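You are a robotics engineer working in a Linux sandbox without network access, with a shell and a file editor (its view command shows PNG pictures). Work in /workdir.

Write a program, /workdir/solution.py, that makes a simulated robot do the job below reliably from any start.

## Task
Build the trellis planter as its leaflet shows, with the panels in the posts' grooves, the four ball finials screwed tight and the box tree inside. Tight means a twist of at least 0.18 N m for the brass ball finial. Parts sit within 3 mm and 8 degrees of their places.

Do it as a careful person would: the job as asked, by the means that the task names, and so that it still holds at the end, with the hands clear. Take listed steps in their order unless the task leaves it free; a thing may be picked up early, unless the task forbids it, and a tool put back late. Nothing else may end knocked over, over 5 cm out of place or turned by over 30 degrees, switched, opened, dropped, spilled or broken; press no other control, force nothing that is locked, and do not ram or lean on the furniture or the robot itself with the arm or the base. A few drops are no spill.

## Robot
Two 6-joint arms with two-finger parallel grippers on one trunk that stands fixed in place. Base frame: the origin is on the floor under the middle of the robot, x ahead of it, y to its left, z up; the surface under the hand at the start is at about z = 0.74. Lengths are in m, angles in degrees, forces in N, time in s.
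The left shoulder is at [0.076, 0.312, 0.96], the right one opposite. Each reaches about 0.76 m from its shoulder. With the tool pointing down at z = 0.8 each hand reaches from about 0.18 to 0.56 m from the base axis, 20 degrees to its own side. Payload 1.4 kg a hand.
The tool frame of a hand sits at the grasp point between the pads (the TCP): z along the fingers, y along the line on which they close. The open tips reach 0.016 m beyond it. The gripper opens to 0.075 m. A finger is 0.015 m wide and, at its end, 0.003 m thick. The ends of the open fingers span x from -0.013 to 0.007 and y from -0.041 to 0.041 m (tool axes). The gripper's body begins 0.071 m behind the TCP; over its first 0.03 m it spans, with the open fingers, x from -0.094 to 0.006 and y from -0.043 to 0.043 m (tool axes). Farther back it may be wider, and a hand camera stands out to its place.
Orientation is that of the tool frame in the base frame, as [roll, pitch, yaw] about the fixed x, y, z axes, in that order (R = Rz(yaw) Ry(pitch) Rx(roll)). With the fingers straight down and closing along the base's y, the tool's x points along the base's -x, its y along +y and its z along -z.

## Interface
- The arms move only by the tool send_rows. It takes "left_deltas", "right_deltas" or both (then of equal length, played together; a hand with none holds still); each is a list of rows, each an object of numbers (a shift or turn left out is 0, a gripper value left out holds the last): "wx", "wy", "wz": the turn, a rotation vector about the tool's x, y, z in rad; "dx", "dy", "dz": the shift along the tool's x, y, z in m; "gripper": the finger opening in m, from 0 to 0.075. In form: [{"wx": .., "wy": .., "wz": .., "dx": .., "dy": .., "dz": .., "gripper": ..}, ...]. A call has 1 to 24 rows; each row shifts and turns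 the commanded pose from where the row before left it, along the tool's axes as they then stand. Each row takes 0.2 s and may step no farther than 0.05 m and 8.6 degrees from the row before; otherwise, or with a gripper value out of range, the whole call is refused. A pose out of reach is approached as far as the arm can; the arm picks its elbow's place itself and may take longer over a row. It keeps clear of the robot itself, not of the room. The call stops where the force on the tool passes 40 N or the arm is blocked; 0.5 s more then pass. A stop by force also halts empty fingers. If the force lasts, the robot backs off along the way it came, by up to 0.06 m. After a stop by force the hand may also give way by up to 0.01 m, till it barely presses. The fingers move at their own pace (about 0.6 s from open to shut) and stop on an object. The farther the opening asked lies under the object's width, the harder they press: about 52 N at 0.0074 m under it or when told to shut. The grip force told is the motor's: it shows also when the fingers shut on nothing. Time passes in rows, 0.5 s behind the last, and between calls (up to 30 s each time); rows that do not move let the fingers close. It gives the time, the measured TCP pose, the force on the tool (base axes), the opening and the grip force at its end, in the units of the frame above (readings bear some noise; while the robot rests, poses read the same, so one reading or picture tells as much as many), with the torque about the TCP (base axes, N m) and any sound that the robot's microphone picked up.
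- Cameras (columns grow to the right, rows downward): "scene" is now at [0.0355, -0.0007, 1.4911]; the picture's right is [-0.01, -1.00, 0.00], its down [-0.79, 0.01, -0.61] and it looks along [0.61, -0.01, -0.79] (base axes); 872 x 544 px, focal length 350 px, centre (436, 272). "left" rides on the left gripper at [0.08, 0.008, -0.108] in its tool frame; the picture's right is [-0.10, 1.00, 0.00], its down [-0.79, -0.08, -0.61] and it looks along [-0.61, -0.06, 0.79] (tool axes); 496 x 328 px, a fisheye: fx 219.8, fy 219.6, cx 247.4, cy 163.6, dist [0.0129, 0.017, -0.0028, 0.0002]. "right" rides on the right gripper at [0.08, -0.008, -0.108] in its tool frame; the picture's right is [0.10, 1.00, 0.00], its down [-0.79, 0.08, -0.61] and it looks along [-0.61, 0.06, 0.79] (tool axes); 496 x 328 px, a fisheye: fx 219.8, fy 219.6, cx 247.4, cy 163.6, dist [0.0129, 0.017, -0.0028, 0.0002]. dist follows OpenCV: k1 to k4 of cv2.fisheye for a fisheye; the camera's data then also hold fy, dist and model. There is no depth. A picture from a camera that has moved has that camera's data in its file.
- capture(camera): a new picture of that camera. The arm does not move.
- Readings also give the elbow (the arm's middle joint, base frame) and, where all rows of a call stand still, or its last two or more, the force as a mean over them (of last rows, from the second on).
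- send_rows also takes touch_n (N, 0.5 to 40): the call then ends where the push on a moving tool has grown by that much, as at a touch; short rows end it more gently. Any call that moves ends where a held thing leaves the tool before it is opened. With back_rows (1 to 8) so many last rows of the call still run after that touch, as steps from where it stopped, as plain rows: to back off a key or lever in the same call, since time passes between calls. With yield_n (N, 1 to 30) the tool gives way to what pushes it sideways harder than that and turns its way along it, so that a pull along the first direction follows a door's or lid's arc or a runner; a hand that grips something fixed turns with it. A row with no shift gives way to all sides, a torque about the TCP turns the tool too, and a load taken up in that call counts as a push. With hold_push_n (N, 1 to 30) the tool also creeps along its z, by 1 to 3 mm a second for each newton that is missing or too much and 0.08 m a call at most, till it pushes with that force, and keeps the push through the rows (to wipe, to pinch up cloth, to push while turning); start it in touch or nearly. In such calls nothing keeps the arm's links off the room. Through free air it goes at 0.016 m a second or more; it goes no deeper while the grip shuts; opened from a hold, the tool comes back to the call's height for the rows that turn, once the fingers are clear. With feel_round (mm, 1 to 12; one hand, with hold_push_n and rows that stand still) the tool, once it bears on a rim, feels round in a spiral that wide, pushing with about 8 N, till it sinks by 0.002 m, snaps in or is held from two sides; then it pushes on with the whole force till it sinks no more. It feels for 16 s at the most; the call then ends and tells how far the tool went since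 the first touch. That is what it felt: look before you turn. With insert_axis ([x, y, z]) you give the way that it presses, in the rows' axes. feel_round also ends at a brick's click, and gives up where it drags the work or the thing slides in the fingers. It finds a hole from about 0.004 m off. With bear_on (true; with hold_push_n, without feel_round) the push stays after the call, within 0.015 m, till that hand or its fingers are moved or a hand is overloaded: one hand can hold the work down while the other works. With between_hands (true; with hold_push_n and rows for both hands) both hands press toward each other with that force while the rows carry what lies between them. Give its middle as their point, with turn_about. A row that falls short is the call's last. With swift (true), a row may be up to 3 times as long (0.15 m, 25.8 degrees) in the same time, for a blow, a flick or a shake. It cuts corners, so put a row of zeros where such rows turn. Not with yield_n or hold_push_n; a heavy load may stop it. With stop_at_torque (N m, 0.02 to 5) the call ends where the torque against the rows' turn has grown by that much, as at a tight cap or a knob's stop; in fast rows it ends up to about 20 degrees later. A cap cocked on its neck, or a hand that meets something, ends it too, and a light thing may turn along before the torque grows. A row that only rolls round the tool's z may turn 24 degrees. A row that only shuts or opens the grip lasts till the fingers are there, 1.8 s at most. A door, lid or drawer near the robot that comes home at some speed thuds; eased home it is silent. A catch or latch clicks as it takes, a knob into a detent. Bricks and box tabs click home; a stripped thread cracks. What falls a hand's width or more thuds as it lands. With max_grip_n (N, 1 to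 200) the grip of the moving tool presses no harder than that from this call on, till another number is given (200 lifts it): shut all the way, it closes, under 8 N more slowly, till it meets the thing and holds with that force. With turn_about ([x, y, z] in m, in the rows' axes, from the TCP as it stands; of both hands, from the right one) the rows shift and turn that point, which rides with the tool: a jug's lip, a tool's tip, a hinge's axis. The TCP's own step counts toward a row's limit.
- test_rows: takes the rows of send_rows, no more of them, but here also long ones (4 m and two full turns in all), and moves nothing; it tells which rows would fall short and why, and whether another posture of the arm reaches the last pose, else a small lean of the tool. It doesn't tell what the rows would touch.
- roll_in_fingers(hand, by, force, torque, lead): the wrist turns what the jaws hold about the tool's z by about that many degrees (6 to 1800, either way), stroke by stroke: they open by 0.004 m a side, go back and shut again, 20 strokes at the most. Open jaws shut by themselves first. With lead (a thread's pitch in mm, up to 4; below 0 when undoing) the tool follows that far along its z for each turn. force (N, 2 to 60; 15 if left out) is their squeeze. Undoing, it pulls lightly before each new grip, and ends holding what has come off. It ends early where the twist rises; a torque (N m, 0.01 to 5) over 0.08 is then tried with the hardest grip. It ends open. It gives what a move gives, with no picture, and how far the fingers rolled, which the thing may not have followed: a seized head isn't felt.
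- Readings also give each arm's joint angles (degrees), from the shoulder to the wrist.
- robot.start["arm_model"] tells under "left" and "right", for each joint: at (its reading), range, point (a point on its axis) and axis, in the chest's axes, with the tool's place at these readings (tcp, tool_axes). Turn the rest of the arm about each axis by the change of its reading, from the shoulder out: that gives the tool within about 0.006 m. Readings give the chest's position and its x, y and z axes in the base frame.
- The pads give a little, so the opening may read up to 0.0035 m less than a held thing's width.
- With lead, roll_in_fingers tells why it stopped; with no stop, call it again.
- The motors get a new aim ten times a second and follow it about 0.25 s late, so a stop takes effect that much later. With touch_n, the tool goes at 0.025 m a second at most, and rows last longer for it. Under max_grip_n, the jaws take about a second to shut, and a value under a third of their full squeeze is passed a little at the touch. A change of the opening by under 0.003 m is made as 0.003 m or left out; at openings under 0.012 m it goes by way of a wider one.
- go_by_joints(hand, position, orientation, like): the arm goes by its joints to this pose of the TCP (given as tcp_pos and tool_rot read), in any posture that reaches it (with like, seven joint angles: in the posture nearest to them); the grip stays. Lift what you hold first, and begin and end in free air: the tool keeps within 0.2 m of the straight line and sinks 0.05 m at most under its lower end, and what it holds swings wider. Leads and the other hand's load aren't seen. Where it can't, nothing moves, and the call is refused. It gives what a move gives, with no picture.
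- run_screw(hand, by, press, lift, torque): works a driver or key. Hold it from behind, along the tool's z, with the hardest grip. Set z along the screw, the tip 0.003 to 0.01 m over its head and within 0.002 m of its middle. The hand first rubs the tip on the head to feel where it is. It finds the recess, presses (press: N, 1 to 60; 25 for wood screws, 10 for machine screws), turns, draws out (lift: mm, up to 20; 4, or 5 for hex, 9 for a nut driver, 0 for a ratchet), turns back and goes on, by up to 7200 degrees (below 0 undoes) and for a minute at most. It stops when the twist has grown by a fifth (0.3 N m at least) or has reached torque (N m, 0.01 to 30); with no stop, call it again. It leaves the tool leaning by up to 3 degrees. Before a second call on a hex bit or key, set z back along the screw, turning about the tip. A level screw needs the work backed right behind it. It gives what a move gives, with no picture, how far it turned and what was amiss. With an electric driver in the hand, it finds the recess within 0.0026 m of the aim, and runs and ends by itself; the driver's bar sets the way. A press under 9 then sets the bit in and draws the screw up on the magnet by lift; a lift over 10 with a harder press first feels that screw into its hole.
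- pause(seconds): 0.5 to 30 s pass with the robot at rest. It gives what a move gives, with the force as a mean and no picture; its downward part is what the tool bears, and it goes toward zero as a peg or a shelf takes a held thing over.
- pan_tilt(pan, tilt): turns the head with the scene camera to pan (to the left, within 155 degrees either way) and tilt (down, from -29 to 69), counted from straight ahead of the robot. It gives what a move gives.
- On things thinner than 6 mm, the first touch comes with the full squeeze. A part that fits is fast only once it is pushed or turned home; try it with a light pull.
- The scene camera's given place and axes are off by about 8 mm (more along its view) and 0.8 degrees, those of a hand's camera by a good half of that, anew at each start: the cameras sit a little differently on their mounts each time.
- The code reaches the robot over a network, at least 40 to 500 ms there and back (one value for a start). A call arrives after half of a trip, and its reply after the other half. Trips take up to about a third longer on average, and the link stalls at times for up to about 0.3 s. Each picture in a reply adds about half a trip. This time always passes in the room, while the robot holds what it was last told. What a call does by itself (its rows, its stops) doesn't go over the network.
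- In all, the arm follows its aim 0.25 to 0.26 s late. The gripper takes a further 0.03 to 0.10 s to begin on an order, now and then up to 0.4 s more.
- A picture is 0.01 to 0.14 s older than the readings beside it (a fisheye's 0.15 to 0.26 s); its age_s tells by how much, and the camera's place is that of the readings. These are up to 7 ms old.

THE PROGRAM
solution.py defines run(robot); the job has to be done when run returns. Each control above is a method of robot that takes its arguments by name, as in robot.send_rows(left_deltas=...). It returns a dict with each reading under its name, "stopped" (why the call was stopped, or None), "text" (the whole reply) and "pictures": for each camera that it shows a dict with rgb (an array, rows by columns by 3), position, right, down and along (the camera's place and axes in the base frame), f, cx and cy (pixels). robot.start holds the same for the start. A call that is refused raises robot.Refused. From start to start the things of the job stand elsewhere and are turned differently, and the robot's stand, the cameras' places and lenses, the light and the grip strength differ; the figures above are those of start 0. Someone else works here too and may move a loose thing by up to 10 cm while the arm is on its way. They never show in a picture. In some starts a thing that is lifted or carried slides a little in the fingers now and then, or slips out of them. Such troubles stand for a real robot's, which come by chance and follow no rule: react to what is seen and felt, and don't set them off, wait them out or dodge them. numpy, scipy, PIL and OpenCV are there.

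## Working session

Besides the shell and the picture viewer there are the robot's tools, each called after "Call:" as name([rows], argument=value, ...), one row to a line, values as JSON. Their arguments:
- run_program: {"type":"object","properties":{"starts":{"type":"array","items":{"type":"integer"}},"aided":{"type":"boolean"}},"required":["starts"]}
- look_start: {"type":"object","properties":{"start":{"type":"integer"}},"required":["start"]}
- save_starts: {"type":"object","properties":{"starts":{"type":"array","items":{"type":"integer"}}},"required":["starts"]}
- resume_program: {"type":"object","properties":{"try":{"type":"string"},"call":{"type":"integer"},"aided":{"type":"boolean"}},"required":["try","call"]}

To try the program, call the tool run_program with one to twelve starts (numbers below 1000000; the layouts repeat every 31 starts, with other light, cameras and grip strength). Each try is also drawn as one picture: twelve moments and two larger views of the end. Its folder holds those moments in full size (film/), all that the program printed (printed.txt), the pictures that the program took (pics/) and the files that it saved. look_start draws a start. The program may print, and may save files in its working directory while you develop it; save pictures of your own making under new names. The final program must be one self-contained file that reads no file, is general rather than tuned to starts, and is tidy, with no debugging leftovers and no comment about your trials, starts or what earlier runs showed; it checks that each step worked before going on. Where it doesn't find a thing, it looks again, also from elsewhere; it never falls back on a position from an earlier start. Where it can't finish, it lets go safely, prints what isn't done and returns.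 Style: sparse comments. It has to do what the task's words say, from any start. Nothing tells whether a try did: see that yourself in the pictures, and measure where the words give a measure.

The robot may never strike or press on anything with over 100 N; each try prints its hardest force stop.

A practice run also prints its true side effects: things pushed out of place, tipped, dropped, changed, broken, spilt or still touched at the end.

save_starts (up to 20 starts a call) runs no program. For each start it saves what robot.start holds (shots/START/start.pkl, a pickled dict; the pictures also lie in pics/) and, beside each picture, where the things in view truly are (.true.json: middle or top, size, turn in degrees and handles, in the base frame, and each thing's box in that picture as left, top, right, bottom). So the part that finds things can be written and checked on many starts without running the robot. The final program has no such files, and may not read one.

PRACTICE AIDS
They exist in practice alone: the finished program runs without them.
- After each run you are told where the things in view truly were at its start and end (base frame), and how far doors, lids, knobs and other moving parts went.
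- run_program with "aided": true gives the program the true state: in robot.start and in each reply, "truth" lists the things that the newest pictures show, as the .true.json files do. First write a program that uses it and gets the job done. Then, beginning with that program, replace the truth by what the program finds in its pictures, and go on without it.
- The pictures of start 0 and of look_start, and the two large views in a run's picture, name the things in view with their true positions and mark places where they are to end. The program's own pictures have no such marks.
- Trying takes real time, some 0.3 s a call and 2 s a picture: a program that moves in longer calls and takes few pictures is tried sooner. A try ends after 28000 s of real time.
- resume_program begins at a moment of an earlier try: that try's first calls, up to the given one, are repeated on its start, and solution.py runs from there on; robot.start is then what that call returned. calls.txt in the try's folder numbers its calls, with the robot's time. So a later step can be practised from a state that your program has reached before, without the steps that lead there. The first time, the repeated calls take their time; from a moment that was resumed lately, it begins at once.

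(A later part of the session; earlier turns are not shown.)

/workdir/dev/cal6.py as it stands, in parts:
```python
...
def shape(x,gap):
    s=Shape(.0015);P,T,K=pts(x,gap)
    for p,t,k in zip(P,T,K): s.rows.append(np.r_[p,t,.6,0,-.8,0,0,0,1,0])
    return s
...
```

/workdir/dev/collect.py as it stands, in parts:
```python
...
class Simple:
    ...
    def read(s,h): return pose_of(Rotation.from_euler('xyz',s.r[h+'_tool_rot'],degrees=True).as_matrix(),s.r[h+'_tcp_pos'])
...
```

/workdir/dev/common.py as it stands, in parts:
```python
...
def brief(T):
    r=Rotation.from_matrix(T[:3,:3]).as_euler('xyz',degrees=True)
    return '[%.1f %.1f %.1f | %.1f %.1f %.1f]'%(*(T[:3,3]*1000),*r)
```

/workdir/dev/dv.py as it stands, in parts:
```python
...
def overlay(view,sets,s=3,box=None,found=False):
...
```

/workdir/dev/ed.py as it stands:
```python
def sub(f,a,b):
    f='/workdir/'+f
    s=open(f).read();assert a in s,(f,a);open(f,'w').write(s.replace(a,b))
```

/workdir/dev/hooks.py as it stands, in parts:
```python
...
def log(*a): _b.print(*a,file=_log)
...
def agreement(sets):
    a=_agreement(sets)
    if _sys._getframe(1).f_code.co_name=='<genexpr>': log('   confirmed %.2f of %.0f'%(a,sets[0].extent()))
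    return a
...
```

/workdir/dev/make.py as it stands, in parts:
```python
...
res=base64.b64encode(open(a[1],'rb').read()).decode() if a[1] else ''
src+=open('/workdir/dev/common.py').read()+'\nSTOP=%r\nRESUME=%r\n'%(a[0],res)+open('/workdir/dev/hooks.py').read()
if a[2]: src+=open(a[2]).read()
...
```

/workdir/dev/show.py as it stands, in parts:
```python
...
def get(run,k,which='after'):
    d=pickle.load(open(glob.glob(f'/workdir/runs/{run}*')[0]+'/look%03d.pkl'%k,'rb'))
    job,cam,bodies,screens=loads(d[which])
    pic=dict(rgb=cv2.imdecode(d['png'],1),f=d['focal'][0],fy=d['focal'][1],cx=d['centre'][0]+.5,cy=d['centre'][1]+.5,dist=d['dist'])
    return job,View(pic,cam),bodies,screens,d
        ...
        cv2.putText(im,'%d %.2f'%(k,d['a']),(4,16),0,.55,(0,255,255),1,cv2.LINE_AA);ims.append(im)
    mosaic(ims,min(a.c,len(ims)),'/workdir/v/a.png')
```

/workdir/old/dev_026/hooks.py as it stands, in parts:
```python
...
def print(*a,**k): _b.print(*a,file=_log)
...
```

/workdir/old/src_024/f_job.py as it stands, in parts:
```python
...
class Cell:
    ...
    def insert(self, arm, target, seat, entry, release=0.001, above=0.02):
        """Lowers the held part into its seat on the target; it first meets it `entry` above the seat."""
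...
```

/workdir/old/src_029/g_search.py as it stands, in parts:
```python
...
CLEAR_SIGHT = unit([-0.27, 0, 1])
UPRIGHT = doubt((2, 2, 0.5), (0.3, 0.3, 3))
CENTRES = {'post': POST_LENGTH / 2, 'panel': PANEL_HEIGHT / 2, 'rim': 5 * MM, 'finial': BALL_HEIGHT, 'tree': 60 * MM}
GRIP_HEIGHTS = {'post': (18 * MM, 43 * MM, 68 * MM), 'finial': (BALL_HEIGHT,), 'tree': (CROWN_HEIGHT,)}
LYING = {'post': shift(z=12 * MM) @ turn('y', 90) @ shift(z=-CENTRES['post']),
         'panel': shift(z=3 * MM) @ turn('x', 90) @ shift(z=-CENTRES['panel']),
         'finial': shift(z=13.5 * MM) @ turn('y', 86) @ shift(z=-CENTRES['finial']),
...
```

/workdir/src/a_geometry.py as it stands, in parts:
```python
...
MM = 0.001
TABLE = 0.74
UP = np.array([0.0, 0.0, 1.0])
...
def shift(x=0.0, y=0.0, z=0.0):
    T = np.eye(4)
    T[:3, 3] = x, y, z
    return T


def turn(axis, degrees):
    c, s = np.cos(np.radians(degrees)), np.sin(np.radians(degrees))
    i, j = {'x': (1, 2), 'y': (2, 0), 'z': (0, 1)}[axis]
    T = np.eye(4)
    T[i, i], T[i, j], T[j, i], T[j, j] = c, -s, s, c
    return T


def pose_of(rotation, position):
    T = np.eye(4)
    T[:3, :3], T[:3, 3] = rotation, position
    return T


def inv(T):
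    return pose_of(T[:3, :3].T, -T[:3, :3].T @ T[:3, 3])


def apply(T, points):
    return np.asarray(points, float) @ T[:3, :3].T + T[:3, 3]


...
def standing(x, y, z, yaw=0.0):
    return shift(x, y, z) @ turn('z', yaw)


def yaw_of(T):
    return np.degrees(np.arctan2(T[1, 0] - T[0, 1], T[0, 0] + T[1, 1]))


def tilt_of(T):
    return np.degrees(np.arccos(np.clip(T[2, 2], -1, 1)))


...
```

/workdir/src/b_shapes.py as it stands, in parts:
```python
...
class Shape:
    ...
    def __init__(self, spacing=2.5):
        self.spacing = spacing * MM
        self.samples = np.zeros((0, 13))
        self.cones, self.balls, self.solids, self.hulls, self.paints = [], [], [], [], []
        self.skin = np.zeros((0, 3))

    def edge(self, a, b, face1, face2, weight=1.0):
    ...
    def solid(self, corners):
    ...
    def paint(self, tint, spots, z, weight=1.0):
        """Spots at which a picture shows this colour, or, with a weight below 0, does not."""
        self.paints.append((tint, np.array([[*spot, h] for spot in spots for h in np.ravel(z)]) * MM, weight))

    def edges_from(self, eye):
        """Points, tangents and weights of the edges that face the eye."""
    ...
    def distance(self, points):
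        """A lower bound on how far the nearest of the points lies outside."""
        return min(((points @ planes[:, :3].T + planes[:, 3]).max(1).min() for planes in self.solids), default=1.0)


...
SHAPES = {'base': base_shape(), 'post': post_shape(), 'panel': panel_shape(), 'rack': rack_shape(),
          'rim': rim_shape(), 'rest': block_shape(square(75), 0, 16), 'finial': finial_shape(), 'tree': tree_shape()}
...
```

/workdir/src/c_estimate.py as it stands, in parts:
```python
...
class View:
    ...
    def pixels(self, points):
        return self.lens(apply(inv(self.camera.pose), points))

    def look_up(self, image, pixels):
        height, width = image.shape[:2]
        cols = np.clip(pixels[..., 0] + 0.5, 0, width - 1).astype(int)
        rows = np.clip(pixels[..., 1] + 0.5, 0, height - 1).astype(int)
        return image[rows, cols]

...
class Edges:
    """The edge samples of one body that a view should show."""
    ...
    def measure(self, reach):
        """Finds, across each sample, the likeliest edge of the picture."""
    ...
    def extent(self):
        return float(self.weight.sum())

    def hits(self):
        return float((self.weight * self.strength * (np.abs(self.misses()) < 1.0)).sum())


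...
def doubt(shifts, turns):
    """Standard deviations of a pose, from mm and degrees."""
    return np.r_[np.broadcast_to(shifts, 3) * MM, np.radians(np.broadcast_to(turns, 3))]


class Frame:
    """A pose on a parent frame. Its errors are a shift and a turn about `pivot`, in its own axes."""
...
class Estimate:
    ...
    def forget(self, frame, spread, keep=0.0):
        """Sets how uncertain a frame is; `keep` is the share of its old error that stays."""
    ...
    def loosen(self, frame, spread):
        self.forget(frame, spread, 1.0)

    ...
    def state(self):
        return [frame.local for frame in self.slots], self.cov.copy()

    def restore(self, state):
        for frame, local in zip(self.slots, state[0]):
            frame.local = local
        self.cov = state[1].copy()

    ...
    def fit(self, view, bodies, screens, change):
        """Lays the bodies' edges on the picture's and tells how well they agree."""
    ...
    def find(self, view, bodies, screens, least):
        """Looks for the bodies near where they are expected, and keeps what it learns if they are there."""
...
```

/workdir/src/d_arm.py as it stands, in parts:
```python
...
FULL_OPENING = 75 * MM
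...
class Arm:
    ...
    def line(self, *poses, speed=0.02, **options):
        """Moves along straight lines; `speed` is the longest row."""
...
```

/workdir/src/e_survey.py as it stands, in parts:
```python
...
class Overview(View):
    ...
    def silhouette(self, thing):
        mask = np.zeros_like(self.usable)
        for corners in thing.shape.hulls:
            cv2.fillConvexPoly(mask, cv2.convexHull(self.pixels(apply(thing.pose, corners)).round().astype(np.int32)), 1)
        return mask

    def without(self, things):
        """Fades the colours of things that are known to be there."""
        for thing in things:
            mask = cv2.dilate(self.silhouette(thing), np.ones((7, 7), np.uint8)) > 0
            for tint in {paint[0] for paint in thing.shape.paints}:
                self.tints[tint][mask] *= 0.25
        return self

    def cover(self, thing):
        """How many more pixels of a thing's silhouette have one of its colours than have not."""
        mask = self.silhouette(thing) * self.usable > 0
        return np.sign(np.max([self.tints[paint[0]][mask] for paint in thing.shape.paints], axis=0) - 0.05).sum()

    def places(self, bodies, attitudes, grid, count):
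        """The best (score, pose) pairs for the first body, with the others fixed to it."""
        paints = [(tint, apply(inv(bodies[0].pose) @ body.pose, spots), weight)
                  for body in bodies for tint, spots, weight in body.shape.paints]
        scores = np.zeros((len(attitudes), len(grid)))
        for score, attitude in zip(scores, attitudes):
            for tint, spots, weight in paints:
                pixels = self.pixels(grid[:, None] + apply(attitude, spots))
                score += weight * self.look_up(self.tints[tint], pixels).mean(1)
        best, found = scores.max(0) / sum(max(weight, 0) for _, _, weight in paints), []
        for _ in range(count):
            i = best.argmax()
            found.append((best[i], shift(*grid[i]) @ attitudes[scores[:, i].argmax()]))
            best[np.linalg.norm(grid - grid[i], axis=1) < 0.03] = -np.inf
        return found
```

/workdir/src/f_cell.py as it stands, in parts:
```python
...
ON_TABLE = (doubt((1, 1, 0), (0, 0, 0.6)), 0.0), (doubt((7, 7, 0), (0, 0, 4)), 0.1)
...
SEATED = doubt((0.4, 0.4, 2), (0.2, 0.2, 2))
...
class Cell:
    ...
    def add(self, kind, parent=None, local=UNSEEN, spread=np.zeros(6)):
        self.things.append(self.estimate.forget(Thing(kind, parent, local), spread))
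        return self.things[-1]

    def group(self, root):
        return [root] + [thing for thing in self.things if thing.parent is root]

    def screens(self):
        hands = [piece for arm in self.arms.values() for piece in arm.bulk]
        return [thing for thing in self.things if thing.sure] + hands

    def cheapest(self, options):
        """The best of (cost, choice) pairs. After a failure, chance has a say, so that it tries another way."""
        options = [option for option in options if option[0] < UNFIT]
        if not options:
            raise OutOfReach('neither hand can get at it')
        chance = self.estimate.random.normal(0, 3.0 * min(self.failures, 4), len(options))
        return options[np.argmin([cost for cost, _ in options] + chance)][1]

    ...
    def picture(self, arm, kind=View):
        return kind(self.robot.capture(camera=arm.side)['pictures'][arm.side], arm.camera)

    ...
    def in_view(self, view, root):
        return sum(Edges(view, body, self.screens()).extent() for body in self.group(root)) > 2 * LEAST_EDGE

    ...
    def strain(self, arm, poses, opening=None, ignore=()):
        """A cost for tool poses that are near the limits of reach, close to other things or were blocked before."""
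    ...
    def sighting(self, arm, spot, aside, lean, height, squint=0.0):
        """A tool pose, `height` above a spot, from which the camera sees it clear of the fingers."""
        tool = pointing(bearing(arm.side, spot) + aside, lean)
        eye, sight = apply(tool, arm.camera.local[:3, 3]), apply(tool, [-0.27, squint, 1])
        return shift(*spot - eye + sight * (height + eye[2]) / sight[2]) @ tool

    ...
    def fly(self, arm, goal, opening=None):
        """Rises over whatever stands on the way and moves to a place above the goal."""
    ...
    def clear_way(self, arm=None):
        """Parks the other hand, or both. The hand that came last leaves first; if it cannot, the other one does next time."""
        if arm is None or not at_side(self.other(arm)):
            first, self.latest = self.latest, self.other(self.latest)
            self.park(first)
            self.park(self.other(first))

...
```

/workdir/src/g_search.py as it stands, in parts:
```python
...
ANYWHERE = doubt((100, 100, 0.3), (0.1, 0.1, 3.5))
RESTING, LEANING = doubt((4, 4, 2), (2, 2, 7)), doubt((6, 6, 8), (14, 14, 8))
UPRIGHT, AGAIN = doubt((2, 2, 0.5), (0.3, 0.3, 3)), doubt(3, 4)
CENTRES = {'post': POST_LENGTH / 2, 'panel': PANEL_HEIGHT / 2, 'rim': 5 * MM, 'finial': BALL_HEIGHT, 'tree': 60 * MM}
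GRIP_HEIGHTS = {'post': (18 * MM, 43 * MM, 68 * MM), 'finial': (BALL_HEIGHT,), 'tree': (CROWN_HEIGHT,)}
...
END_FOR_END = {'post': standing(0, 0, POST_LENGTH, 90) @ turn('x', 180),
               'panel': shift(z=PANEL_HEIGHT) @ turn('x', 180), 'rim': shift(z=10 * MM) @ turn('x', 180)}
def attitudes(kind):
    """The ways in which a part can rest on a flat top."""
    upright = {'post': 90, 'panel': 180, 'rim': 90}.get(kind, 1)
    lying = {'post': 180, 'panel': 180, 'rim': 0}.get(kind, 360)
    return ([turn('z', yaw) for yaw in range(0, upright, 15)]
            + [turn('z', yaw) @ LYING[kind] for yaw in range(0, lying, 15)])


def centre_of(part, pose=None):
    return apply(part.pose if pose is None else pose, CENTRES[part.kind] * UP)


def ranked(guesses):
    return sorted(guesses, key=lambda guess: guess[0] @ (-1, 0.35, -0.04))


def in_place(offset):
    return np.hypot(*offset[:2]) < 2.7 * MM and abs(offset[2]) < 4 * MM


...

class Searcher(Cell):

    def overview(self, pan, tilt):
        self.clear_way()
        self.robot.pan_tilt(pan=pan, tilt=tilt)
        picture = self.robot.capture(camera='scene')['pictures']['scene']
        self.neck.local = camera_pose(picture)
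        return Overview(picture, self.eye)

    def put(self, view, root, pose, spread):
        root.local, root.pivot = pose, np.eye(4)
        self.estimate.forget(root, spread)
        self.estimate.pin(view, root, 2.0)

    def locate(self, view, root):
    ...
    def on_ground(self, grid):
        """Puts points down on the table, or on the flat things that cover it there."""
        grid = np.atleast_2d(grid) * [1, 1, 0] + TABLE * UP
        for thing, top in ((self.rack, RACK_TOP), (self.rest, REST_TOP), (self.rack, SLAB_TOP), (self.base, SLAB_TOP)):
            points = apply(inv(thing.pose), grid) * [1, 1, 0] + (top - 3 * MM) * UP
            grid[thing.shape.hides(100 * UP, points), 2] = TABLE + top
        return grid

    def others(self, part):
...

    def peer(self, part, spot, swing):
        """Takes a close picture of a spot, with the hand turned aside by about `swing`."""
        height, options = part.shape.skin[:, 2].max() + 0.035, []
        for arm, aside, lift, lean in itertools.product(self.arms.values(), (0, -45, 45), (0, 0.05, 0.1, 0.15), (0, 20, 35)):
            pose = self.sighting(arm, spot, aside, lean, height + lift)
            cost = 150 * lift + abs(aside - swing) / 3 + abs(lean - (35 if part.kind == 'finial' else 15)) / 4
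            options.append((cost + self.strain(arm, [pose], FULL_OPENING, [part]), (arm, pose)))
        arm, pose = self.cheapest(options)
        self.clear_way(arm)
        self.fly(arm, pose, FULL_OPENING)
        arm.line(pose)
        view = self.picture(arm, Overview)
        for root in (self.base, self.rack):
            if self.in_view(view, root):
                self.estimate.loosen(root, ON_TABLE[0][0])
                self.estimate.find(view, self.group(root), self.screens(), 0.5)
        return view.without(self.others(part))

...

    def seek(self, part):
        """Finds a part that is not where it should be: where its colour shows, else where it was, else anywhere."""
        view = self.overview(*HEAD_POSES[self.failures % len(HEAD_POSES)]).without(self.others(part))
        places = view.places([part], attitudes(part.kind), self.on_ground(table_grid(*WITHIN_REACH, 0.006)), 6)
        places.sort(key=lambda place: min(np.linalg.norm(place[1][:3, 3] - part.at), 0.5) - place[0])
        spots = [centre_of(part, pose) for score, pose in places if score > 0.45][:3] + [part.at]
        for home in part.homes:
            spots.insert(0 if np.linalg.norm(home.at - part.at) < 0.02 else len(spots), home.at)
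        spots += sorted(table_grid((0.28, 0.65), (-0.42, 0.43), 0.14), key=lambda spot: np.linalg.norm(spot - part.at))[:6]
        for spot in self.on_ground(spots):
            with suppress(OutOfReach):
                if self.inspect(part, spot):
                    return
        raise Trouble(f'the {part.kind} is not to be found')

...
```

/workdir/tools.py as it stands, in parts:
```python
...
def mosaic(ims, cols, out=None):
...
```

```bash
cd /workdir; grep -E "^missed|^==|^seated" runs/032_start89/log.txt | awk '/thread_on/{c++} c>=4' | head -36 | cut -c1-100;  grep -E "^missed|^==|^seated" runs/032_start80/log.txt | awk '/thread_on\/12/{c++} c>=1' | head -16 | cut -c1-100; grep -E "^missed|^==|^seated" runs/032_start80/log.txt | awk '/slide_in\/6/{c++} c>=1' | head -10 | cut -c1-100
```

```text
== thread_on/11 call 640 t 1345 real 1951
missed [0. 0.] [-0.1 -0.4  5.7] tilt 0.2 
missed [0.5 1. ] [0.2 0.3 6.4] tilt 0.1 
missed [-1.  -1.5] [-1.  -1.5  5.9] tilt 0.2 
missed [1.  1.5] [1.9 3.3 6. ] tilt 0.5 
missed [0.5 1.5] [0.3 2.3 6.3] tilt 0.6 
missed [1.5 1. ] [1.2 0.7 6.3] tilt 0.4 
missed [-1.  1.] [-1.   1.3  6.6] tilt 0.3 
missed [ 0.5 -1.5] [1.6 0.8 6.2] tilt 0.7 
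missed [ 0.5 -1.5] [ 0.1 -1.7  6.1] tilt 0.3 
missed [-1.5  0. ] [-1.4  0.4  6.3] tilt 0.3 
missed [ 1.5 -1. ] [ 2.3 -0.9  6.3] tilt 0.5 
missed [-1.5 -3. ] [-1.3 -2.6  6.3] tilt 0.5 
missed [-2.5 -1. ] [-2.6 -0.8  5.8] tilt 0.6 
missed [ 1. -1.] [ 0.6 -1.6  6.1] tilt 0.2 
missed [2.5 2. ] [3.3 3.7 6.1] tilt 0.9 
missed [ 0.  -3.5] [-0.2 -3.4  6.3] tilt 0.3 
missed [2.5 2. ] [2.1 1.4 4.8] tilt 0.2 
missed [-1.  3.] [-0.3  4.4  5.4] tilt 0.6 
missed [-1.   2.5] [0.1 4.6 5.3] tilt 0.7 
missed [-1.   2.5] [-0.8  3.3  5.5] tilt 0.4 
missed [-2.5 -2.5] [-2.9 -2.8  6.2] tilt 0.3 
missed [-1.5 -0.5] [-1.  -0.7  6.3] tilt 0.4 
missed [-2.5  1.5] [-2.5  1.8  6.3] tilt 0.6 
seated finial [0.0 -0.3 0.7 | 0.0 0.0 -0.0] 
== fetch_finial/12 call 703 t 1496 real 2204
== thread_on/12 call 714 t 1517 real 2222
missed [0. 0.] [ 2.1 -1.2  6.2] tilt 0.3 
missed [0. 0.] [-0.3  1.1  5.4] tilt 0.2 
seated finial [0.1 -0.5 1.5 | 0.0 0.0 0.0] 
== tighten/13 call 731 t 1552 real 2284
== tighten/14 call 776 t 1949 real 2817
== tighten/15 call 806 t 2248 real 3147
== tighten/16 call 847 t 2565 real 3575
== fetch_tree/17 call 880 t 2911 real 3983
== centre_in/17 call 892 t 2935 real 3999
== thread_on/12 call 706 t 1624 real 2470
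missed [0. 0.] [-0.1 -0.3  4.7] tilt 0.2 
missed [0.5 1. ] [0.7 1.  4.9] tilt 0.1 
missed [-1.  -1.5] [-1.  -1.7  4.6] tilt 0.1 
missed [-1.   0.5] [-1.   0.4  4.6] tilt 0.1 
missed [ 1.  -0.5] [ 0.7 -0.5  5.4] tilt 0.2 
missed [0. 2.] [0.  2.5 5.5] tilt 0.2 
missed [2.  1.5] [2.  1.5 5.6] tilt 0.1 
missed [ 0.5 -2. ] [ 0.4 -1.7  5.5] tilt 0.1 
missed [-2. -1.] [-1.9 -1.   5.6] tilt 0.1 
missed [2. 0.] [ 2.  -0.2  5.4] tilt 0.1 
missed [-1. -3.] [-0.9 -3.2  5.8] tilt 0.2 
missed [-1.   1.5] [1.6 1.9 4.8] tilt 0.2 
seated finial [0.1 0.1 1.7 | -0.0 0.0 0.0] 
== tighten/13 call 746 t 1731 real 2651
== tighten/14 call 786 t 2124 real 3130
== slide_in/6 call 319 t 723 real 921
missed [0. 0.] [-2.5  2.9 86.6] tilt 0.2 
missed [0. 0.] [-2.1  1.8 86.4] tilt 0.3 
missed [0. 0.] [-1.   2.1 86.4] tilt 0.2 
missed [0. 0.] [-1.6  2.4 86.1] tilt 0.2 
missed [0. 0.] [-1.6  2.3 86.2] tilt 0.2 
missed [0. 0.] [-2.   2.4 85.8] tilt 0.2 
missed [0. 0.] [-1.1  2.5 85.7] tilt 0.1 
missed [0. 0.] [-3.   2.3 85.4] tilt 0.5 
seated panel [-0.0 0.5 0.3 | -0.2 -0.0 -0.1] 
```

```bash
cd /workdir; python - <<'E'
import glob,re,numpy as np
for f in sorted(glob.glob('runs/029_*/log.txt')+glob.glob('runs/03[12]*/log.txt')):
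    out=[];held=None;cnt=0
    for l in open(f):
        if l.startswith('way'): kind=l.split()[2];held=None
        if l.startswith('settled') : held=kind if 'kind' in dir() else None;cnt=0
        if l.startswith(('seated','TROUBLE')):
            if 'slipped' in l: out.append('DROP-'+l.split()[3])
            held=None
        m=re.match(r'\s+look \d+ call (\d+) (\w+) ([\d.]+) moved \[(.*?)\] \[(.*?)\]',l)
        if m and held and m.group(2)==held:
            d=np.array(m.group(4).split(),float);r=np.array(m.group(5).split(),float)
            if (np.linalg.norm(d)>3.2 or np.linalg.norm(r)>7) and float(m.group(3))>.6: out.append('%s@%s(%.0fmm z%.0f %.0fdeg)'%(held,m.group(1),np.linalg.norm(d),d[2],np.linalg.norm(r)))
    print(f[5:16],' '.join(out)[:260])
E
```

```text
029_start56 post@172(5mm z4 3deg) post@178(8mm z-2 5deg) panel@283(5mm z1 3deg) panel@306(4mm z0 2deg) tree@735(8mm z1 3deg)
029_start57 
029_start58 panel@215(6mm z-1 3deg) panel@221(6mm z1 3deg) finial@401(6mm z-4 1deg)
029_start59 panel@276(4mm z1 2deg)
029_start60 
029_start61 panel@270(7mm z-7 1deg) panel@300(5mm z-5 2deg) DROP-finial DROP-finial
029_start62 panel@266(5mm z0 3deg) panel@276(5mm z-1 3deg) panel@299(5mm z1 2deg) panel@303(4mm z-1 2deg)
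029_start63 panel@254(6mm z0 3deg) panel@258(12mm z7 3deg) panel@349(5mm z0 3deg) panel@353(6mm z-1 3deg) panel@359(24mm z4 17deg)
029_start64 panel@323(5mm z1 2deg) panel@328(4mm z-0 2deg)
029_start65 panel@256(3mm z-0 2deg) panel@283(9mm z9 22deg) panel@295(13mm z6 8deg)
029_start66 panel@289(5mm z-0 2deg) panel@295(4mm z1 2deg) finial@474(5mm z-4 2deg) DROP-finial
029_start67 panel@311(4mm z1 2deg) panel@317(4mm z-0 2deg) panel@346(4mm z1 2deg)
031_start68 tree@680(11mm z1 4deg) tree@684(4mm z0 1deg) tree@688(6mm z0 2deg) tree@696(9mm z-0 3deg)
031_start69 
031_start70 
031_start71 
031_start72 
031_start73 panel@361(4mm z-3 0deg)
031_start74 
031_start75 
031_start76 
031_start77 
031_start78 DROP-finial DROP-finial
031_start79 
032_start80 panel@442(7mm z-7 1deg) DROP-finial
032_start81 panel@333(5mm z-0 1deg) panel@333(7mm z-0 2deg)
032_start82 DROP-post DROP-finial
032_start83 DROP-rim
032_start84 
032_start85 panel@286(4mm z-4 1deg) panel@286(5mm z-4 1deg)
032_start86 panel@393(5mm z-4 1deg) DROP-finial tree@796(7mm z-0 3deg)
032_start87 DROP-post post@391(29mm z18 17deg) post@395(7mm z-0 1deg) post@395(13mm z1 11deg) post@395(13mm z-4 1deg)
032_start88 
032_start89 DROP-rim DROP-finial DROP-finial
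032_start90 
032_start91 panel@370(5mm z-0 1deg) rim@452(4mm z-4 1deg)
```

```bash
cd /workdir; cp -r src old/src_032; cat dev/ed.py; cat > /tmp/e1.py <<'E'
import sys;sys.path.insert(0,'/workdir/dev')
from ed import sub
import re
p='/workdir/src/e_survey.py';s=open(p).read()
a=s.index('    def cover(self, thing):');b=s.index('    def places(')
s=s[:a]+s[b:]
s=s.replace("for tint in {paint[0] for paint in thing.shape.paints}:","for tint in thing.shape.tints:")
s+='''

class Glimpse(Overview):
    """A close picture of where a part may lie, which stays good after the hand has moved on."""

    def keep(self, station, part, screens):
        station.local, self.camera = self.camera.pose, station
        self.screens = [Frame(None, screen.pose, screen.shape) for screen in screens]
        coloured = np.max([self.tints[tint] for tint in part.shape.tints], axis=0) > 0.05
        weight = np.ones(coloured.shape, np.float32)
        for screen in screens:
            if screen.shape.tints & part.shape.tints:
                weight[self.silhouette(screen) > 0] = 0.1
        self.signs = np.where(coloured, weight, -1) * self.usable
        return self

    def match(self, points, blur):
        """From -1 to 1: how well each set of points lies on colour that nothing else explains."""
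        return self.look_up(cv2.GaussianBlur(self.signs, (0, 0), blur), self.pixels(points)).mean(-1)

    def cover(self, part):
        return self.signs[self.silhouette(part) > 0].sum()
'''
s=s.replace("""            mask = cv2.dilate(self.silhouette(thing), np.ones((7, 7), np.uint8)) > 0
""","""            mask = cv2.dilate(self.silhouette(thing), np.ones((7, 7), np.uint8)) > 0
""")
open(p,'w').write(s)
sub('src/b_shapes.py',"        self.skin = np.zeros((0, 3))\n","        self.skin, self.tints = np.zeros((0, 3)), set()\n")
sub('src/b_shapes.py',"for h in np.ravel(z)]) * MM, weight))\n","for h in np.ravel(z)]) * MM, weight))\n        self.tints.add(tint)\n")
p='/workdir/src/g_search.py';s=open(p).read()
a=s.index('    def peer(');b=s.index('    def seek(')
s=s[:a]+'''    def peer(self, part, spot, swing, station):
        """Takes a close picture of a spot, with the hand turned aside by about `swing`."""
        height, options = 0.75 * np.ptp(part.shape.skin, axis=0).max() + 0.03, []
        for arm, aside, lift, lean in itertools.product(self.arms.values(), (0, -45, 45), (0, 0.05, 0.1, 0.15), (0, 20, 35)):
            pose = self.sighting(arm, spot, aside, lean, height + lift)
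            cost = 150 * lift + abs(aside - swing) / 3 + abs(lean - (35 if part.kind == 'finial' else 15)) / 4
            options.append((cost + self.strain(arm, [pose], FULL_OPENING, [part]), (arm, pose)))
        arm, pose = self.cheapest(options)
        self.clear_way(arm)
        self.fly(arm, pose, FULL_OPENING)
        arm.line(pose)
        view = self.picture(arm, Glimpse)
        for root in (self.base, self.rack):
            if self.in_view(view, root):
                self.estimate.loosen(root, ON_TABLE[0][0])
                self.estimate.find(view, self.group(root), self.screens(), 0.5)
        return view.keep(self.estimate.forget(station, doubt(1.5, 0.3)), part, self.screens())

    def lay(self, part, pose, spread):
        part.local, part.pivot = pose, inv(pose) @ shift(*centre_of(part, pose))
        self.estimate.forget(part, spread)

    def guess(self, views, part, spot):
        """The pose near a spot at which the part's colours fit the views best, and how well they do."""
        random, centre, count = self.estimate.random, CENTRES[part.kind] * UP, 16000
        points = 0.94 * (random.permutation(part.shape.skin)[:48] - centre)
        resting = random.choice(attitudes(part.kind), count)[:, :3, :3]
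        turns = np.vstack([resting, Rotation.from_quat(random.normal(0, 1, (count, 4))).as_matrix()])
        places = spot + random.normal(0, 0.03, (2 * count, 3))
        for stride in (8, 6, 4, 3, 2, 1.5, 1, 1):
            world = points @ turns.transpose(0, 2, 1)
            places[:, 2] = np.maximum(places[:, 2], TABLE - world[..., 2].min(1))
            scores = np.mean([view.match(world + places[:, None], stride) for view in views], axis=0)
            best = np.argsort(-scores)[:120]
            pose = pose_of(turns[best[0]], places[best[0]]) @ shift(*-centre)
            best, steps = np.tile(best, 25), random.normal(0, stride * MM, (3000, 6)) * (np.arange(3000) >= 120)[:, None]
            places = places[best] + steps[:, :3]
            turns = Rotation.from_rotvec(steps[:, 3:] / np.abs(points).max()).as_matrix() @ turns[best]
        return pose, scores.max()

    def suppose(self, views, part, pose, spread):
        """Fits a part to the views, changing nothing. Returns the fit's merit, its share of confirmed edges and its pose."""
        before = self.estimate.state()
        self.lay(part, pose, spread)
        for view in views:
            self.estimate.find(view, [part], view.screens, 0.0)
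        sets, pose = [Edges(view, part, view.screens).measure(1.4) for view in views], part.pose
        merit = sum(edges.hits() - 0.35 * edges.extent() + 0.04 * edges.view.cover(part) for edges in sets)
        share = agreement(sets)
        self.estimate.restore(before)
        return merit, share, pose

    def possible(self, part, pose):
        """Whether a part could be there: on something, and inside nothing that is solid."""
        skin = apply(pose, part.shape.skin)
        gaps = {thing: thing.shape.distance(apply(inv(thing.pose), skin)) for thing in self.others(part)}
        gaps.update({stand: max(gaps[stand], 0) for stand in (self.rack, self.rest) if stand in gaps})
        return -6 * MM < min(skin[:, 2].min() - TABLE, *gaps.values()) < 9 * MM

    def identify(self, views, part, pose):
        """Tries the poses that colours do not tell from this one. Returns the best, if the edges bear it out."""
        centre = centre_of(part, pose)
        if part.kind == 'finial':
            starts = [(way, doubt(2, 8)) for way in attitudes(part.kind)]
        else:
            starts = [(pose @ spin, spread) for spin, spread in SPINS[part.kind]]
        starts = [(shift(*centre - centre_of(part, way)) @ way, spread) for way, spread in starts]
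        starts += [(home.pose, UPRIGHT) for home in part.homes if np.linalg.norm(centre_of(part, home.pose) - centre) < 0.02]
        fits = [self.suppose(views, part, *start) for start in starts]
        fits = [fit for fit in fits if fit[0] > 0 and fit[1] > 0.4 and self.possible(part, fit[2])]
        return max(fits, key=lambda fit: fit[0])[2] if fits else None

    def inspect(self, part, spot):
        """Looks at a spot from three sides. Returns whether the part is there."""
        views = []
        for swing, station in zip((0, 45, -45), self.stations):
            views.append(self.peer(part, spot, swing, station))
            pose, score = self.guess(views, part, spot)
            if score < 0.3:
                return False
            spot = centre_of(part, pose)
        pose = self.identify(views, part, pose)
        if pose is not None:
            self.interpret(part, pose)
        return part.sure

    def interpret(self, part, pose):
        """Decides whether a part that was found again sits in one of its homes, stands or lies."""
        if part.kind in END_FOR_END and pose[2, 2] < -0.1:
            pose = pose @ END_FOR_END[part.kind]
        self.lay(part, pose, doubt(3, 3))
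        part.sure, centre = True, centre_of(part)
        for home in part.homes:
            if home.parent and tilt_of(pose) < 7 and in_place(centre - centre_of(part, home.pose)):
                part.parent, part.local, part.pivot = home.parent, home.local, np.eye(4)
                self.estimate.forget(part, SEATED)
                return
        upright = standing(*self.on_ground(centre)[0], yaw_of(pose))
        if np.abs(apply(upright, part.shape.skin) - part.skin).max() < 6 * MM:
            self.lay(part, upright, UPRIGHT)

'''+s[b:]
s=s.replace('''RESTING, LEANING = doubt((4, 4, 2), (2, 2, 7)), doubt((6, 6, 8), (14, 14, 8))
UPRIGHT, AGAIN = doubt((2, 2, 0.5), (0.3, 0.3, 3)), doubt(3, 4)
''','''UPRIGHT = doubt((2, 2, 0.5), (0.3, 0.3, 3))
SPINS = {'post': [(turn('z', by), doubt(2.5, (4, 4, 10))) for by in range(0, 360, 30)],
         'panel': [(turn('y', by), doubt(3, 4)) for by in (0, 90)],
         'rim': [(np.eye(4), doubt(3, 3))], 'tree': [(np.eye(4), doubt(4, 4))]}
''')
a=s.index('def ranked(');b=s.index('def in_place')
s=s[:a]+s[b:]
s=s.replace('''class Searcher(Cell):

''','''class Searcher(Cell):

    def __init__(self, robot):
        super().__init__(robot)
        self.stations = [Frame(None, np.eye(4)) for _ in range(3)]

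''')
open(p,'w').write(s)
E
python /tmp/e1.py
cat > dev/t24.py <<'E'
"""t24.py runs..: offline multi-view inspect on recorded triples of peers"""
from show import *
import time,re,warnings
warnings.simplefilter('ignore')
for s in SHAPES.values(): pass
def rec(run,l):
    k=int(l.split()[1]);spot=np.array(re.search(r'\[(.*?)\]',l).group(1).split(),float)
    job,v,(part,),screens,d=get(run,k)
    for s in screens:
        if not hasattr(s.shape,'tints'): s.shape.tints=set()
    pic=dict(rgb=v.rgb,f=v.focal[0],fy=v.focal[1],cx=v.centre[0]+.5,cy=v.centre[1]+.5,dist=v.dist)
    return job,Glimpse(pic,v.camera).keep(Frame(None,np.eye(4)),part,[s for s in screens if s is not part]),part,spot,d,k
ims=[];V=os.environ.get('V')
for run in sys.argv[1:]:
    run,_,sel=run.partition(':')
    L=[l for l in open(glob.glob(f'/workdir/runs/{run}*')[0]+'/log.txt') if l.startswith(('peer','FOUND'))]
    idx=[i for i,l in enumerate(L) if l.startswith('FOUND') and l.split()[1] in os.environ.get('KINDS','finial')]
    if sel: idx=[idx[int(i)] for i in sel.split(',')]
    for i in idx:
        l=L[i];R=[rec(run,x) for x in L[i-3:i]];t0=time.time()
        job,_,part,_,d,k=R[-1];spot=R[0][3];views=[];sc=[]
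        for r in R:
            job.estimate.forget(r[1].camera,doubt(1.5,.3));views.append(r[1])
            pose,s=job.guess(views,part,spot);spot=centre_of(part,pose);sc.append('%.2f'%s)
        t1=time.time();fits=[];sup=job.suppose
        job.suppose=lambda *a:(fits.append(sup(*a)),fits[-1])[1]
        best=job.identify(views,part,pose)
        ds=lambda p:'%s tilt %.0f az %.0f'%((centre_of(part,p)*1000).round(),tilt_of(p),np.degrees(np.arctan2(p[1,2],p[0,2])))
        print(run[-10:],k,'%.0f+%.0fs'%(t1-t0,time.time()-t1),sc,'colour',ds(pose),'| OLD',l.strip()[6:150])
        for m,s,p in sorted(fits,key=lambda f:-f[0])[:3 if V else 1]: print('      %.0f %.2f'%(m,s),ds(p),brief(p) if V else '',job.possible(part,p),'NONE' if best is None else '')
        p=max(fits,key=lambda f:f[0])[2] if best is None else best
        job.lay(part,p,doubt(.3,.1))
        for r in R:
            v=r[1];job.estimate.find(v,[part],v.screens,0.)
            c=v.pixels(centre_of(part)).astype(int);rr=40 if part.kind=='finial' else 80 if part.kind=='post' else 150;s=100/rr
            im=overlay(v,[part],v.screens,s)
            cs,_=cv2.findContours(cv2.resize((v.signs>.5).astype(np.uint8),None,fx=s,fy=s,interpolation=0),cv2.RETR_LIST,cv2.CHAIN_APPROX_NONE);cv2.drawContours(im,cs,-1,(0,0,255),1)
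            im=cv2.getRectSubPix(im,(200,200),(float(c[0]*s),float(c[1]*s)))
            cv2.putText(im,run[-2:]+' %d'%r[5],(4,16),0,.55,(0,255,255),1,cv2.LINE_AA);ims.append(im)
mosaic(ims,9,'/workdir/v/a.png')
E
cd dev; KINDS=post,panel,tree,rim python t24.py 032_start82 032_start87 032_start89 028_start45 028_start46 028_start47 028_start48 028_start49 028_start52 2>&1 | cut -c1-250
```

```text
def sub(f,a,b):
    f='/workdir/'+f
    s=open(f).read();assert a in s,(f,a);open(f,'w').write(s.replace(a,b))
32_start82 64 2+8s ['0.86', '0.95', '0.79'] colour [453. 215. 760.] tilt 96 az -10 | OLD post None [493.1 209.1 760.1 | 123.5 89.5 -65.1] tilt 90
      319 0.84 [451. 216. 760.] tilt 90 az -9  True 
32_start82 78 2+7s ['0.84', '0.98', '0.90'] colour [451. 216. 762.] tilt 95 az -8 | OLD post None [493.0 209.2 759.4 | 157.6 88.7 -31.0] tilt 91
      341 0.85 [450. 216. 760.] tilt 90 az -9  True 
32_start82 148 2+6s ['1.00', '0.87', '0.85'] colour [507. 116. 785.] tilt 3 az 101 | OLD post None [505.6 115.5 740.0 | 0.0 0.0 -100.2] tilt 0
      476 0.89 [506. 117. 783.] tilt 0 az 62  True 
32_start87 87 2+7s ['0.90', '0.72', '0.74'] colour [485. 228. 802.] tilt 22 az -14 | OLD post None [470.5 230.8 760.6 | 22.3 -3.9 81.8] tilt 23
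      457 0.83 [485. 228. 801.] tilt 22 az -17  True 
32_start87 148 2+5s ['1.00', '0.79', '0.54'] colour [379.  42. 754.] tilt 91 az 87 | OLD post None [421.0 -39.0 740.0 | 0.0 0.0 171.0] tilt 0
      126 0.51 [382.  42. 755.] tilt 89 az 90  False NONE
32_start87 163 1+9s ['1.00', '0.53', '0.62'] colour [422. -38. 781.] tilt 1 az -167 | OLD post None [421.2 -39.3 740.0 | 0.0 0.0 170.9] tilt 0
      272 0.83 [423. -38. 783.] tilt 0 az -6  True 
32_start87 176 2+7s ['1.00', '1.00', '0.81'] colour [422. -34. 783.] tilt 162 az 80 | OLD post None [421.7 -37.1 740.0 | 0.0 0.0 172.9] tilt 0
      311 0.88 [422. -37. 783.] tilt 180 az 15  True 
32_start87 192 2+7s ['0.98', '0.55', '0.48'] colour [422. -36. 791.] tilt 173 az 100 | OLD post None [421.5 -38.2 740.0 | 0.0 0.0 171.5] tilt 0
      158 0.73 [421. -38. 785.] tilt 180 az 110  True 
32_start87 205 2+9s ['1.00', '0.88', '0.80'] colour [423. -32. 784.] tilt 3 az -128 | OLD post None [421.9 -37.6 740.0 | 0.0 0.0 171.5] tilt 0
      348 0.85 [423. -36. 783.] tilt 0 az -130  True 
32_start87 219 2+3s ['0.98', '0.50', '0.10'] colour [388.  88. 792.] tilt 3 az -162 | OLD post None [400.2 -34.7 748.1 | 38.6 -0.0 83.9] tilt 39
      55 0.89 [387.  87. 792.] tilt 2 az -135  False NONE
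32_start87 243 2+8s ['1.00', '0.91', '0.88'] colour [503. 126. 755.] tilt 84 az -91 | OLD post None [501.6 82.6 752.1 | -87.0 89.9 0.5] tilt 90
      267 0.83 [503. 126. 753.] tilt 90 az -93  True 
32_start89 231 2+2s ['0.90', '0.75', '0.76'] colour [ 338. -150.  766.] tilt 3 az -173 | OLD rim None [342.5 -151.3 757.0 | 0.0 0.0 -29.7] tilt 0
      2467 0.92 [ 342. -151.  762.] tilt 0 az -70  True 
```

View /workdir/v/a.png

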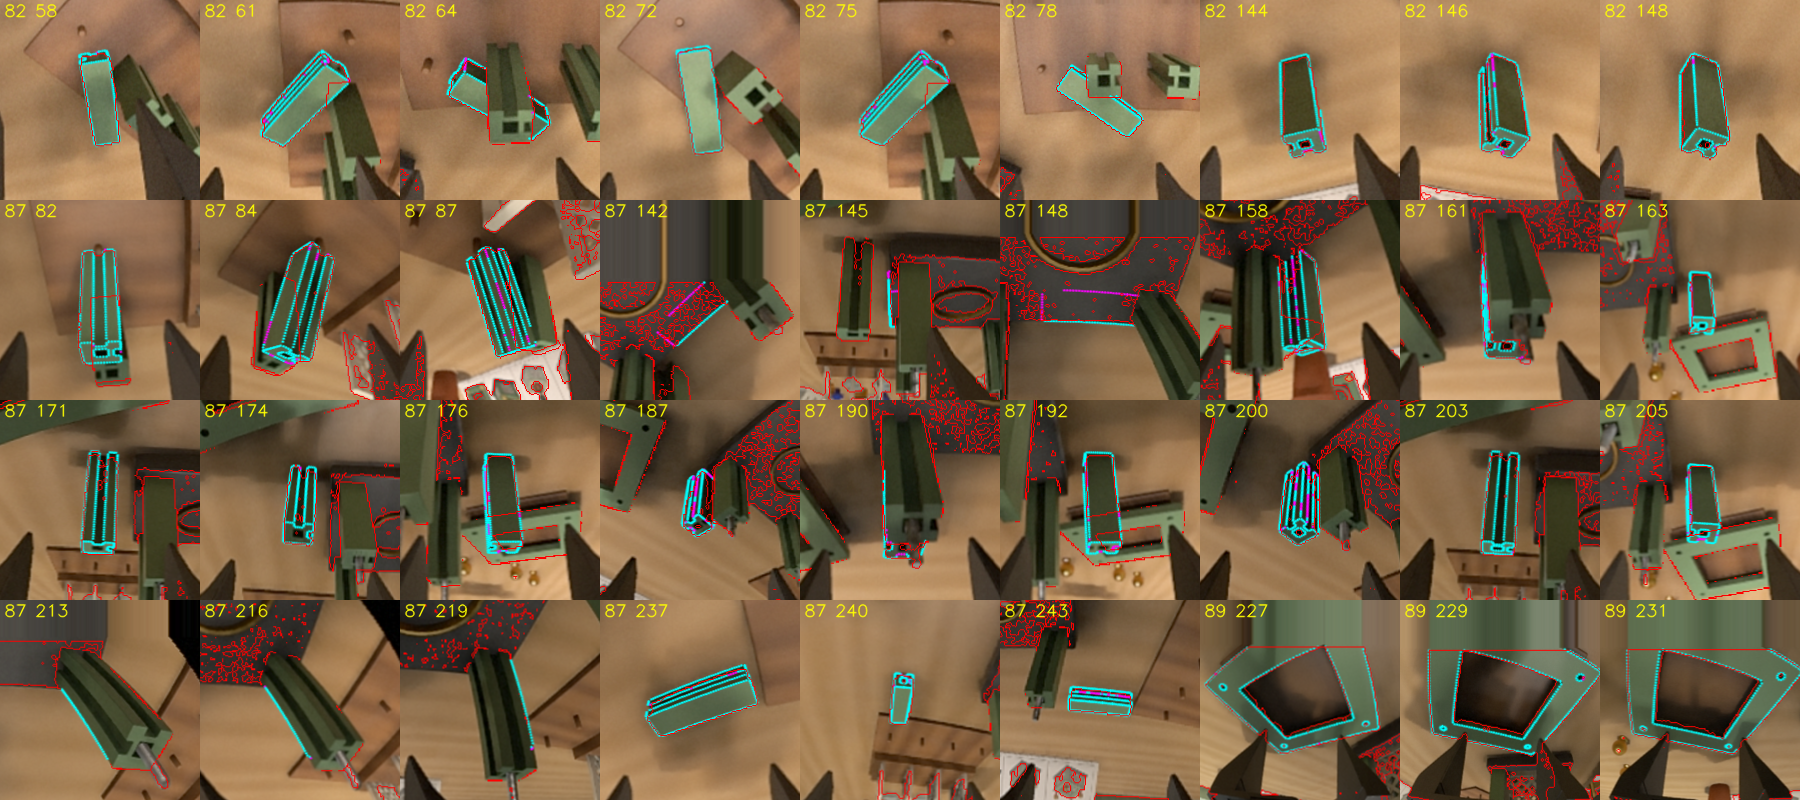

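```bash
cd /workdir; grep -E "^peer|^FOUND|^TROUBLE|^==|^way" runs/032_start87/log.txt | sed -n '8,200p' | cut -c1-140 | awk 'NR<22 || NR>58'; grep -cE "^peer" runs/028*/log.txt | tr '\n' ' '
```

```text
== slide_in/1 call 131 t 272 real 340
== fetch_post/2 call 147 t 309 real 407
way left post [462.1 233.8 747.9 | -0.1 -0.1 82.3] tool [459.0 234.1 826.3 | 179.9 10.1 172.3]
== slide_in/2 call 158 t 333 real 431
TROUBLE slide_in/2 the post slipped out of the fingers call 160
== regroup/2 call 160 t 338 real 435
== seek/2 call 165 t 346 real 444
peer 82 left [0.463 0.233 0.748] [479.1 224.4 868.8 | -179.8 0.2 170.5]
peer 84 left [0.484 0.228 0.748] [462.9 208.7 867.8 | 179.6 19.9 -144.8]
peer 87 left [0.485 0.229 0.748] [438.2 283.3 869.2 | -179.4 34.9 126.0]
FOUND post None [470.5 230.8 760.6 | 22.3 -3.9 81.8] tilt 23 
== fetch_post/2 call 178 t 388 real 487
way left post [470.5 230.8 760.6 | 22.3 -3.9 81.8] tool [496.5 222.1 833.4 | 176.1 2.7 171.6]
== slide_in/2 call 189 t 412 real 511
== fetch_post/3 call 217 t 474 real 634
way left post [519.6 225.6 748.0 | -0.0 -0.0 173.3] tool [519.3 222.7 826.5 | 180.0 10.0 -96.7]
TROUBLE fetch_post/3 the fingers missed the post call 227
== regroup/3 call 227 t 499 real 662
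== fetch_post/3 call 234 t 513 real 682
way left post [519.6 225.8 747.9 | 0.0 0.0 172.9] tool [519.2 222.9 826.2 | -180.0 15.0 -97.1]
TROUBLE fetch_post/3 the fingers missed the post call 242
peer 200 right [ 0.428 -0.04   0.74 ] [379.7 -69.4 911.2 | -179.8 20.0 -144.6]
peer 203 right [ 0.425 -0.036  0.74 ] [410.7 -97.1 862.0 | 180.0 35.3 -99.3]
peer 205 left [ 0.423 -0.035  0.74 ] [415.0 27.7 909.1 | -179.6 19.7 92.2]
FOUND post None [421.9 -37.6 740.0 | 0.0 0.0 171.5] tilt 0 
== fetch_post/3 call 356 t 891 real 1129
TROUBLE fetch_post/3 neither hand can get at it call 356
== regroup/3 call 356 t 891 real 1129
== seek/3 call 362 t 905 real 1145
peer 213 right [ 0.446 -0.04   0.74 ] [426.0 -30.0 861.2 | 179.5 20.1 168.7]
peer 216 left [ 0.425 -0.038  0.74 ] [396.9 -43.4 858.1 | 180.0 20.1 -177.9]
peer 219 right [ 0.427 -0.038  0.74 ] [364.5 -21.5 859.7 | 179.8 35.0 170.5]
FOUND post None [400.2 -34.7 748.1 | 38.6 -0.0 83.9] tilt 39 
== stand_up/3 call 378 t 961 real 1204
way left post [400.2 -34.7 748.1 | 38.6 -0.0 83.9] tool [437.5 -38.7 805.8 | 180.0 20.0 173.9]
== set_down/3 call 391 t 995 real 1244
== seek/3 call 401 t 1021 real 1293
peer 237 left [0.506 0.128 0.74 ] [479.4 131.8 862.2 | -179.5 19.8 159.1]
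peer 240 right [0.504 0.126 0.74 ] [495.4 -57.4 963.9 | -179.5 35.2 -91.1]
peer 243 right [0.503 0.126 0.74 ] [318.6 135.0 953.5 | -179.5 34.5 179.3]
FOUND post None [501.6 82.6 752.1 | -87.0 89.9 0.5] tilt 90 
== stand_up/3 call 417 t 1072 real 1351
way right post [501.6 82.6 752.1 | -87.0 89.9 0.5] tool [503.1 119.3 754.6 | -179.9 42.0 -92.4]
== set_down/3 call 428 t 1100 real 1387
== seek/3 call 439 t 1130 real 1441
runs/028_start44/log.txt:30 runs/028_start45/log.txt:9 runs/028_start46/log.txt:16 runs/028_start47/log.txt:20 runs/028_start48/log.txt:24 runs/028_start49/log.txt:24 runs/028_start50/log.txt:18 runs/028_start51/log.txt:19 runs/028_start52/log.txt:9 runs/028_start53/log.txt:24 runs/028_start54/log.txt:24 runs/028_start55/log.txt:20 
```

```bash
cd /workdir; grep -E "^peer|FOUND|found" runs/028_start45/log.txt | cut -c1-150 | head -8;  grep -E "FOUND" runs/028_start4[6-9]/log.txt runs/028_start52/log.txt | cut -c1-190 | head -20; cat > /tmp/e2.py <<'E'
import sys;sys.path.insert(0,'/workdir/dev')
from ed import sub
sub('src/e_survey.py',"""        coloured = np.max([self.tints[tint] for tint in part.shape.tints], axis=0) > 0.05
""","""        own = np.max([self.tints[tint] for tint in part.shape.tints], axis=0)
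        coloured = own > 0.03 + 0.5 * np.max(list(self.tints.values()), axis=0)
""")
sub('src/g_search.py',"""        height, options = 0.75 * np.ptp(part.shape.skin, axis=0).max() + 0.03, []
""","""        size, options = np.ptp(part.shape.skin, axis=0).max(), []
        height = 0.035 + max(0.7 * size, size + self.on_ground(spot)[0, 2] - spot[2])
""")
E
python /tmp/e2.py; cd dev;  KINDS=post,panel,tree,rim python t24.py 032_start82:0,2 032_start87 032_start89  2>&1 | cut -c1-250
```

```text
peer 54 right [0.236 0.188 0.74 ] [230.5 186.2 856.5 | 179.5 18.7 -109.5]
peer 57 right [0.254 0.164 0.74 ] [252.8 162.3 860.4 | 179.8 19.3 -112.8]
peer 64 right [0.242 0.194 0.74 ] [240.3 191.4 861.2 | 179.9 19.3 -109.9]
peer 71 left [0.248 0.188 0.74 ] [248.8 188.1 864.2 | -179.9 0.1 149.2]
peer 78 left [0.242 0.188 0.74 ] [242.3 187.2 916.1 | -180.0 20.2 148.3]
peer 85 right [0.236 0.194 0.74 ] [234.1 190.7 860.7 | 180.0 19.1 -109.2]
peer 92 left [0.248 0.188 0.74 ] [247.6 187.8 865.1 | -179.6 0.1 149.3]
peer 99 right [0.242 0.188 0.74 ] [241.1 187.8 916.7 | 179.8 20.3 -110.6]
32_start82 64 2+9s ['0.82', '0.89', '0.75'] colour [452. 216. 760.] tilt 94 az -9 | OLD post None [493.1 209.1 760.1 | 123.5 89.5 -65.1] tilt 90
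      310 0.84 [451. 216. 760.] tilt 90 az -9  True 
32_start82 148 2+7s ['1.00', '0.75', '0.78'] colour [505. 117. 785.] tilt 6 az -109 | OLD post None [505.6 115.5 740.0 | 0.0 0.0 -100.2] tilt 0
      449 0.89 [506. 117. 783.] tilt 0 az 45  True 
32_start87 87 2+7s ['0.84', '0.70', '0.70'] colour [486. 228. 800.] tilt 18 az -10 | OLD post None [470.5 230.8 760.6 | 22.3 -3.9 81.8] tilt 23
      449 0.83 [486. 228. 800.] tilt 22 az -17  True 
32_start87 148 2+9s ['0.99', '0.67', '0.48'] colour [421. -41. 786.] tilt 179 az 69 | OLD post None [421.0 -39.0 740.0 | 0.0 0.0 171.0] tilt 0
      191 0.82 [422. -39. 784.] tilt 180 az -10  True 
32_start87 163 2+8s ['1.00', '0.50', '0.51'] colour [422. -39. 781.] tilt 2 az -138 | OLD post None [421.2 -39.3 740.0 | 0.0 0.0 170.9] tilt 0
      253 0.83 [422. -38. 783.] tilt 0 az -5  True 
32_start87 176 2+7s ['1.00', '0.99', '0.73'] colour [422. -31. 785.] tilt 164 az 79 | OLD post None [421.7 -37.1 740.0 | 0.0 0.0 172.9] tilt 0
      298 0.88 [422. -36. 783.] tilt 180 az -49  True 
32_start87 192 2+7s ['0.92', '0.49', '0.44'] colour [423. -35. 783.] tilt 1 az -110 | OLD post None [421.5 -38.2 740.0 | 0.0 0.0 171.5] tilt 0
      212 0.80 [423. -38. 783.] tilt 0 az 34  True 
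32_start87 205 1+9s ['1.00', '0.79', '0.72'] colour [423. -34. 784.] tilt 3 az -169 | OLD post None [421.9 -37.6 740.0 | 0.0 0.0 171.5] tilt 0
      334 0.85 [423. -36. 783.] tilt 0 az -98  True 
32_start87 219 2+8s ['0.88', '0.38', '0.14'] colour [ 462. -116.  767.] tilt 67 az 172 | OLD post None [400.2 -34.7 748.1 | 38.6 -0.0 83.9] tilt 39
      13 0.36 [ 461. -116.  766.] tilt 68 az 175  True NONE
32_start87 243 2+8s ['0.99', '0.85', '0.82'] colour [503. 125. 756.] tilt 91 az 86 | OLD post None [501.6 82.6 752.1 | -87.0 89.9 0.5] tilt 90
      247 0.82 [503. 125. 753.] tilt 90 az 87  True 
32_start89 231 2+2s ['0.86', '0.78', '0.74'] colour [ 339. -150.  766.] tilt 3 az -156 | OLD rim None [342.5 -151.3 757.0 | 0.0 0.0 -29.7] tilt 0
      2430 0.92 [ 342. -150.  763.] tilt 0 az -93  True 
```

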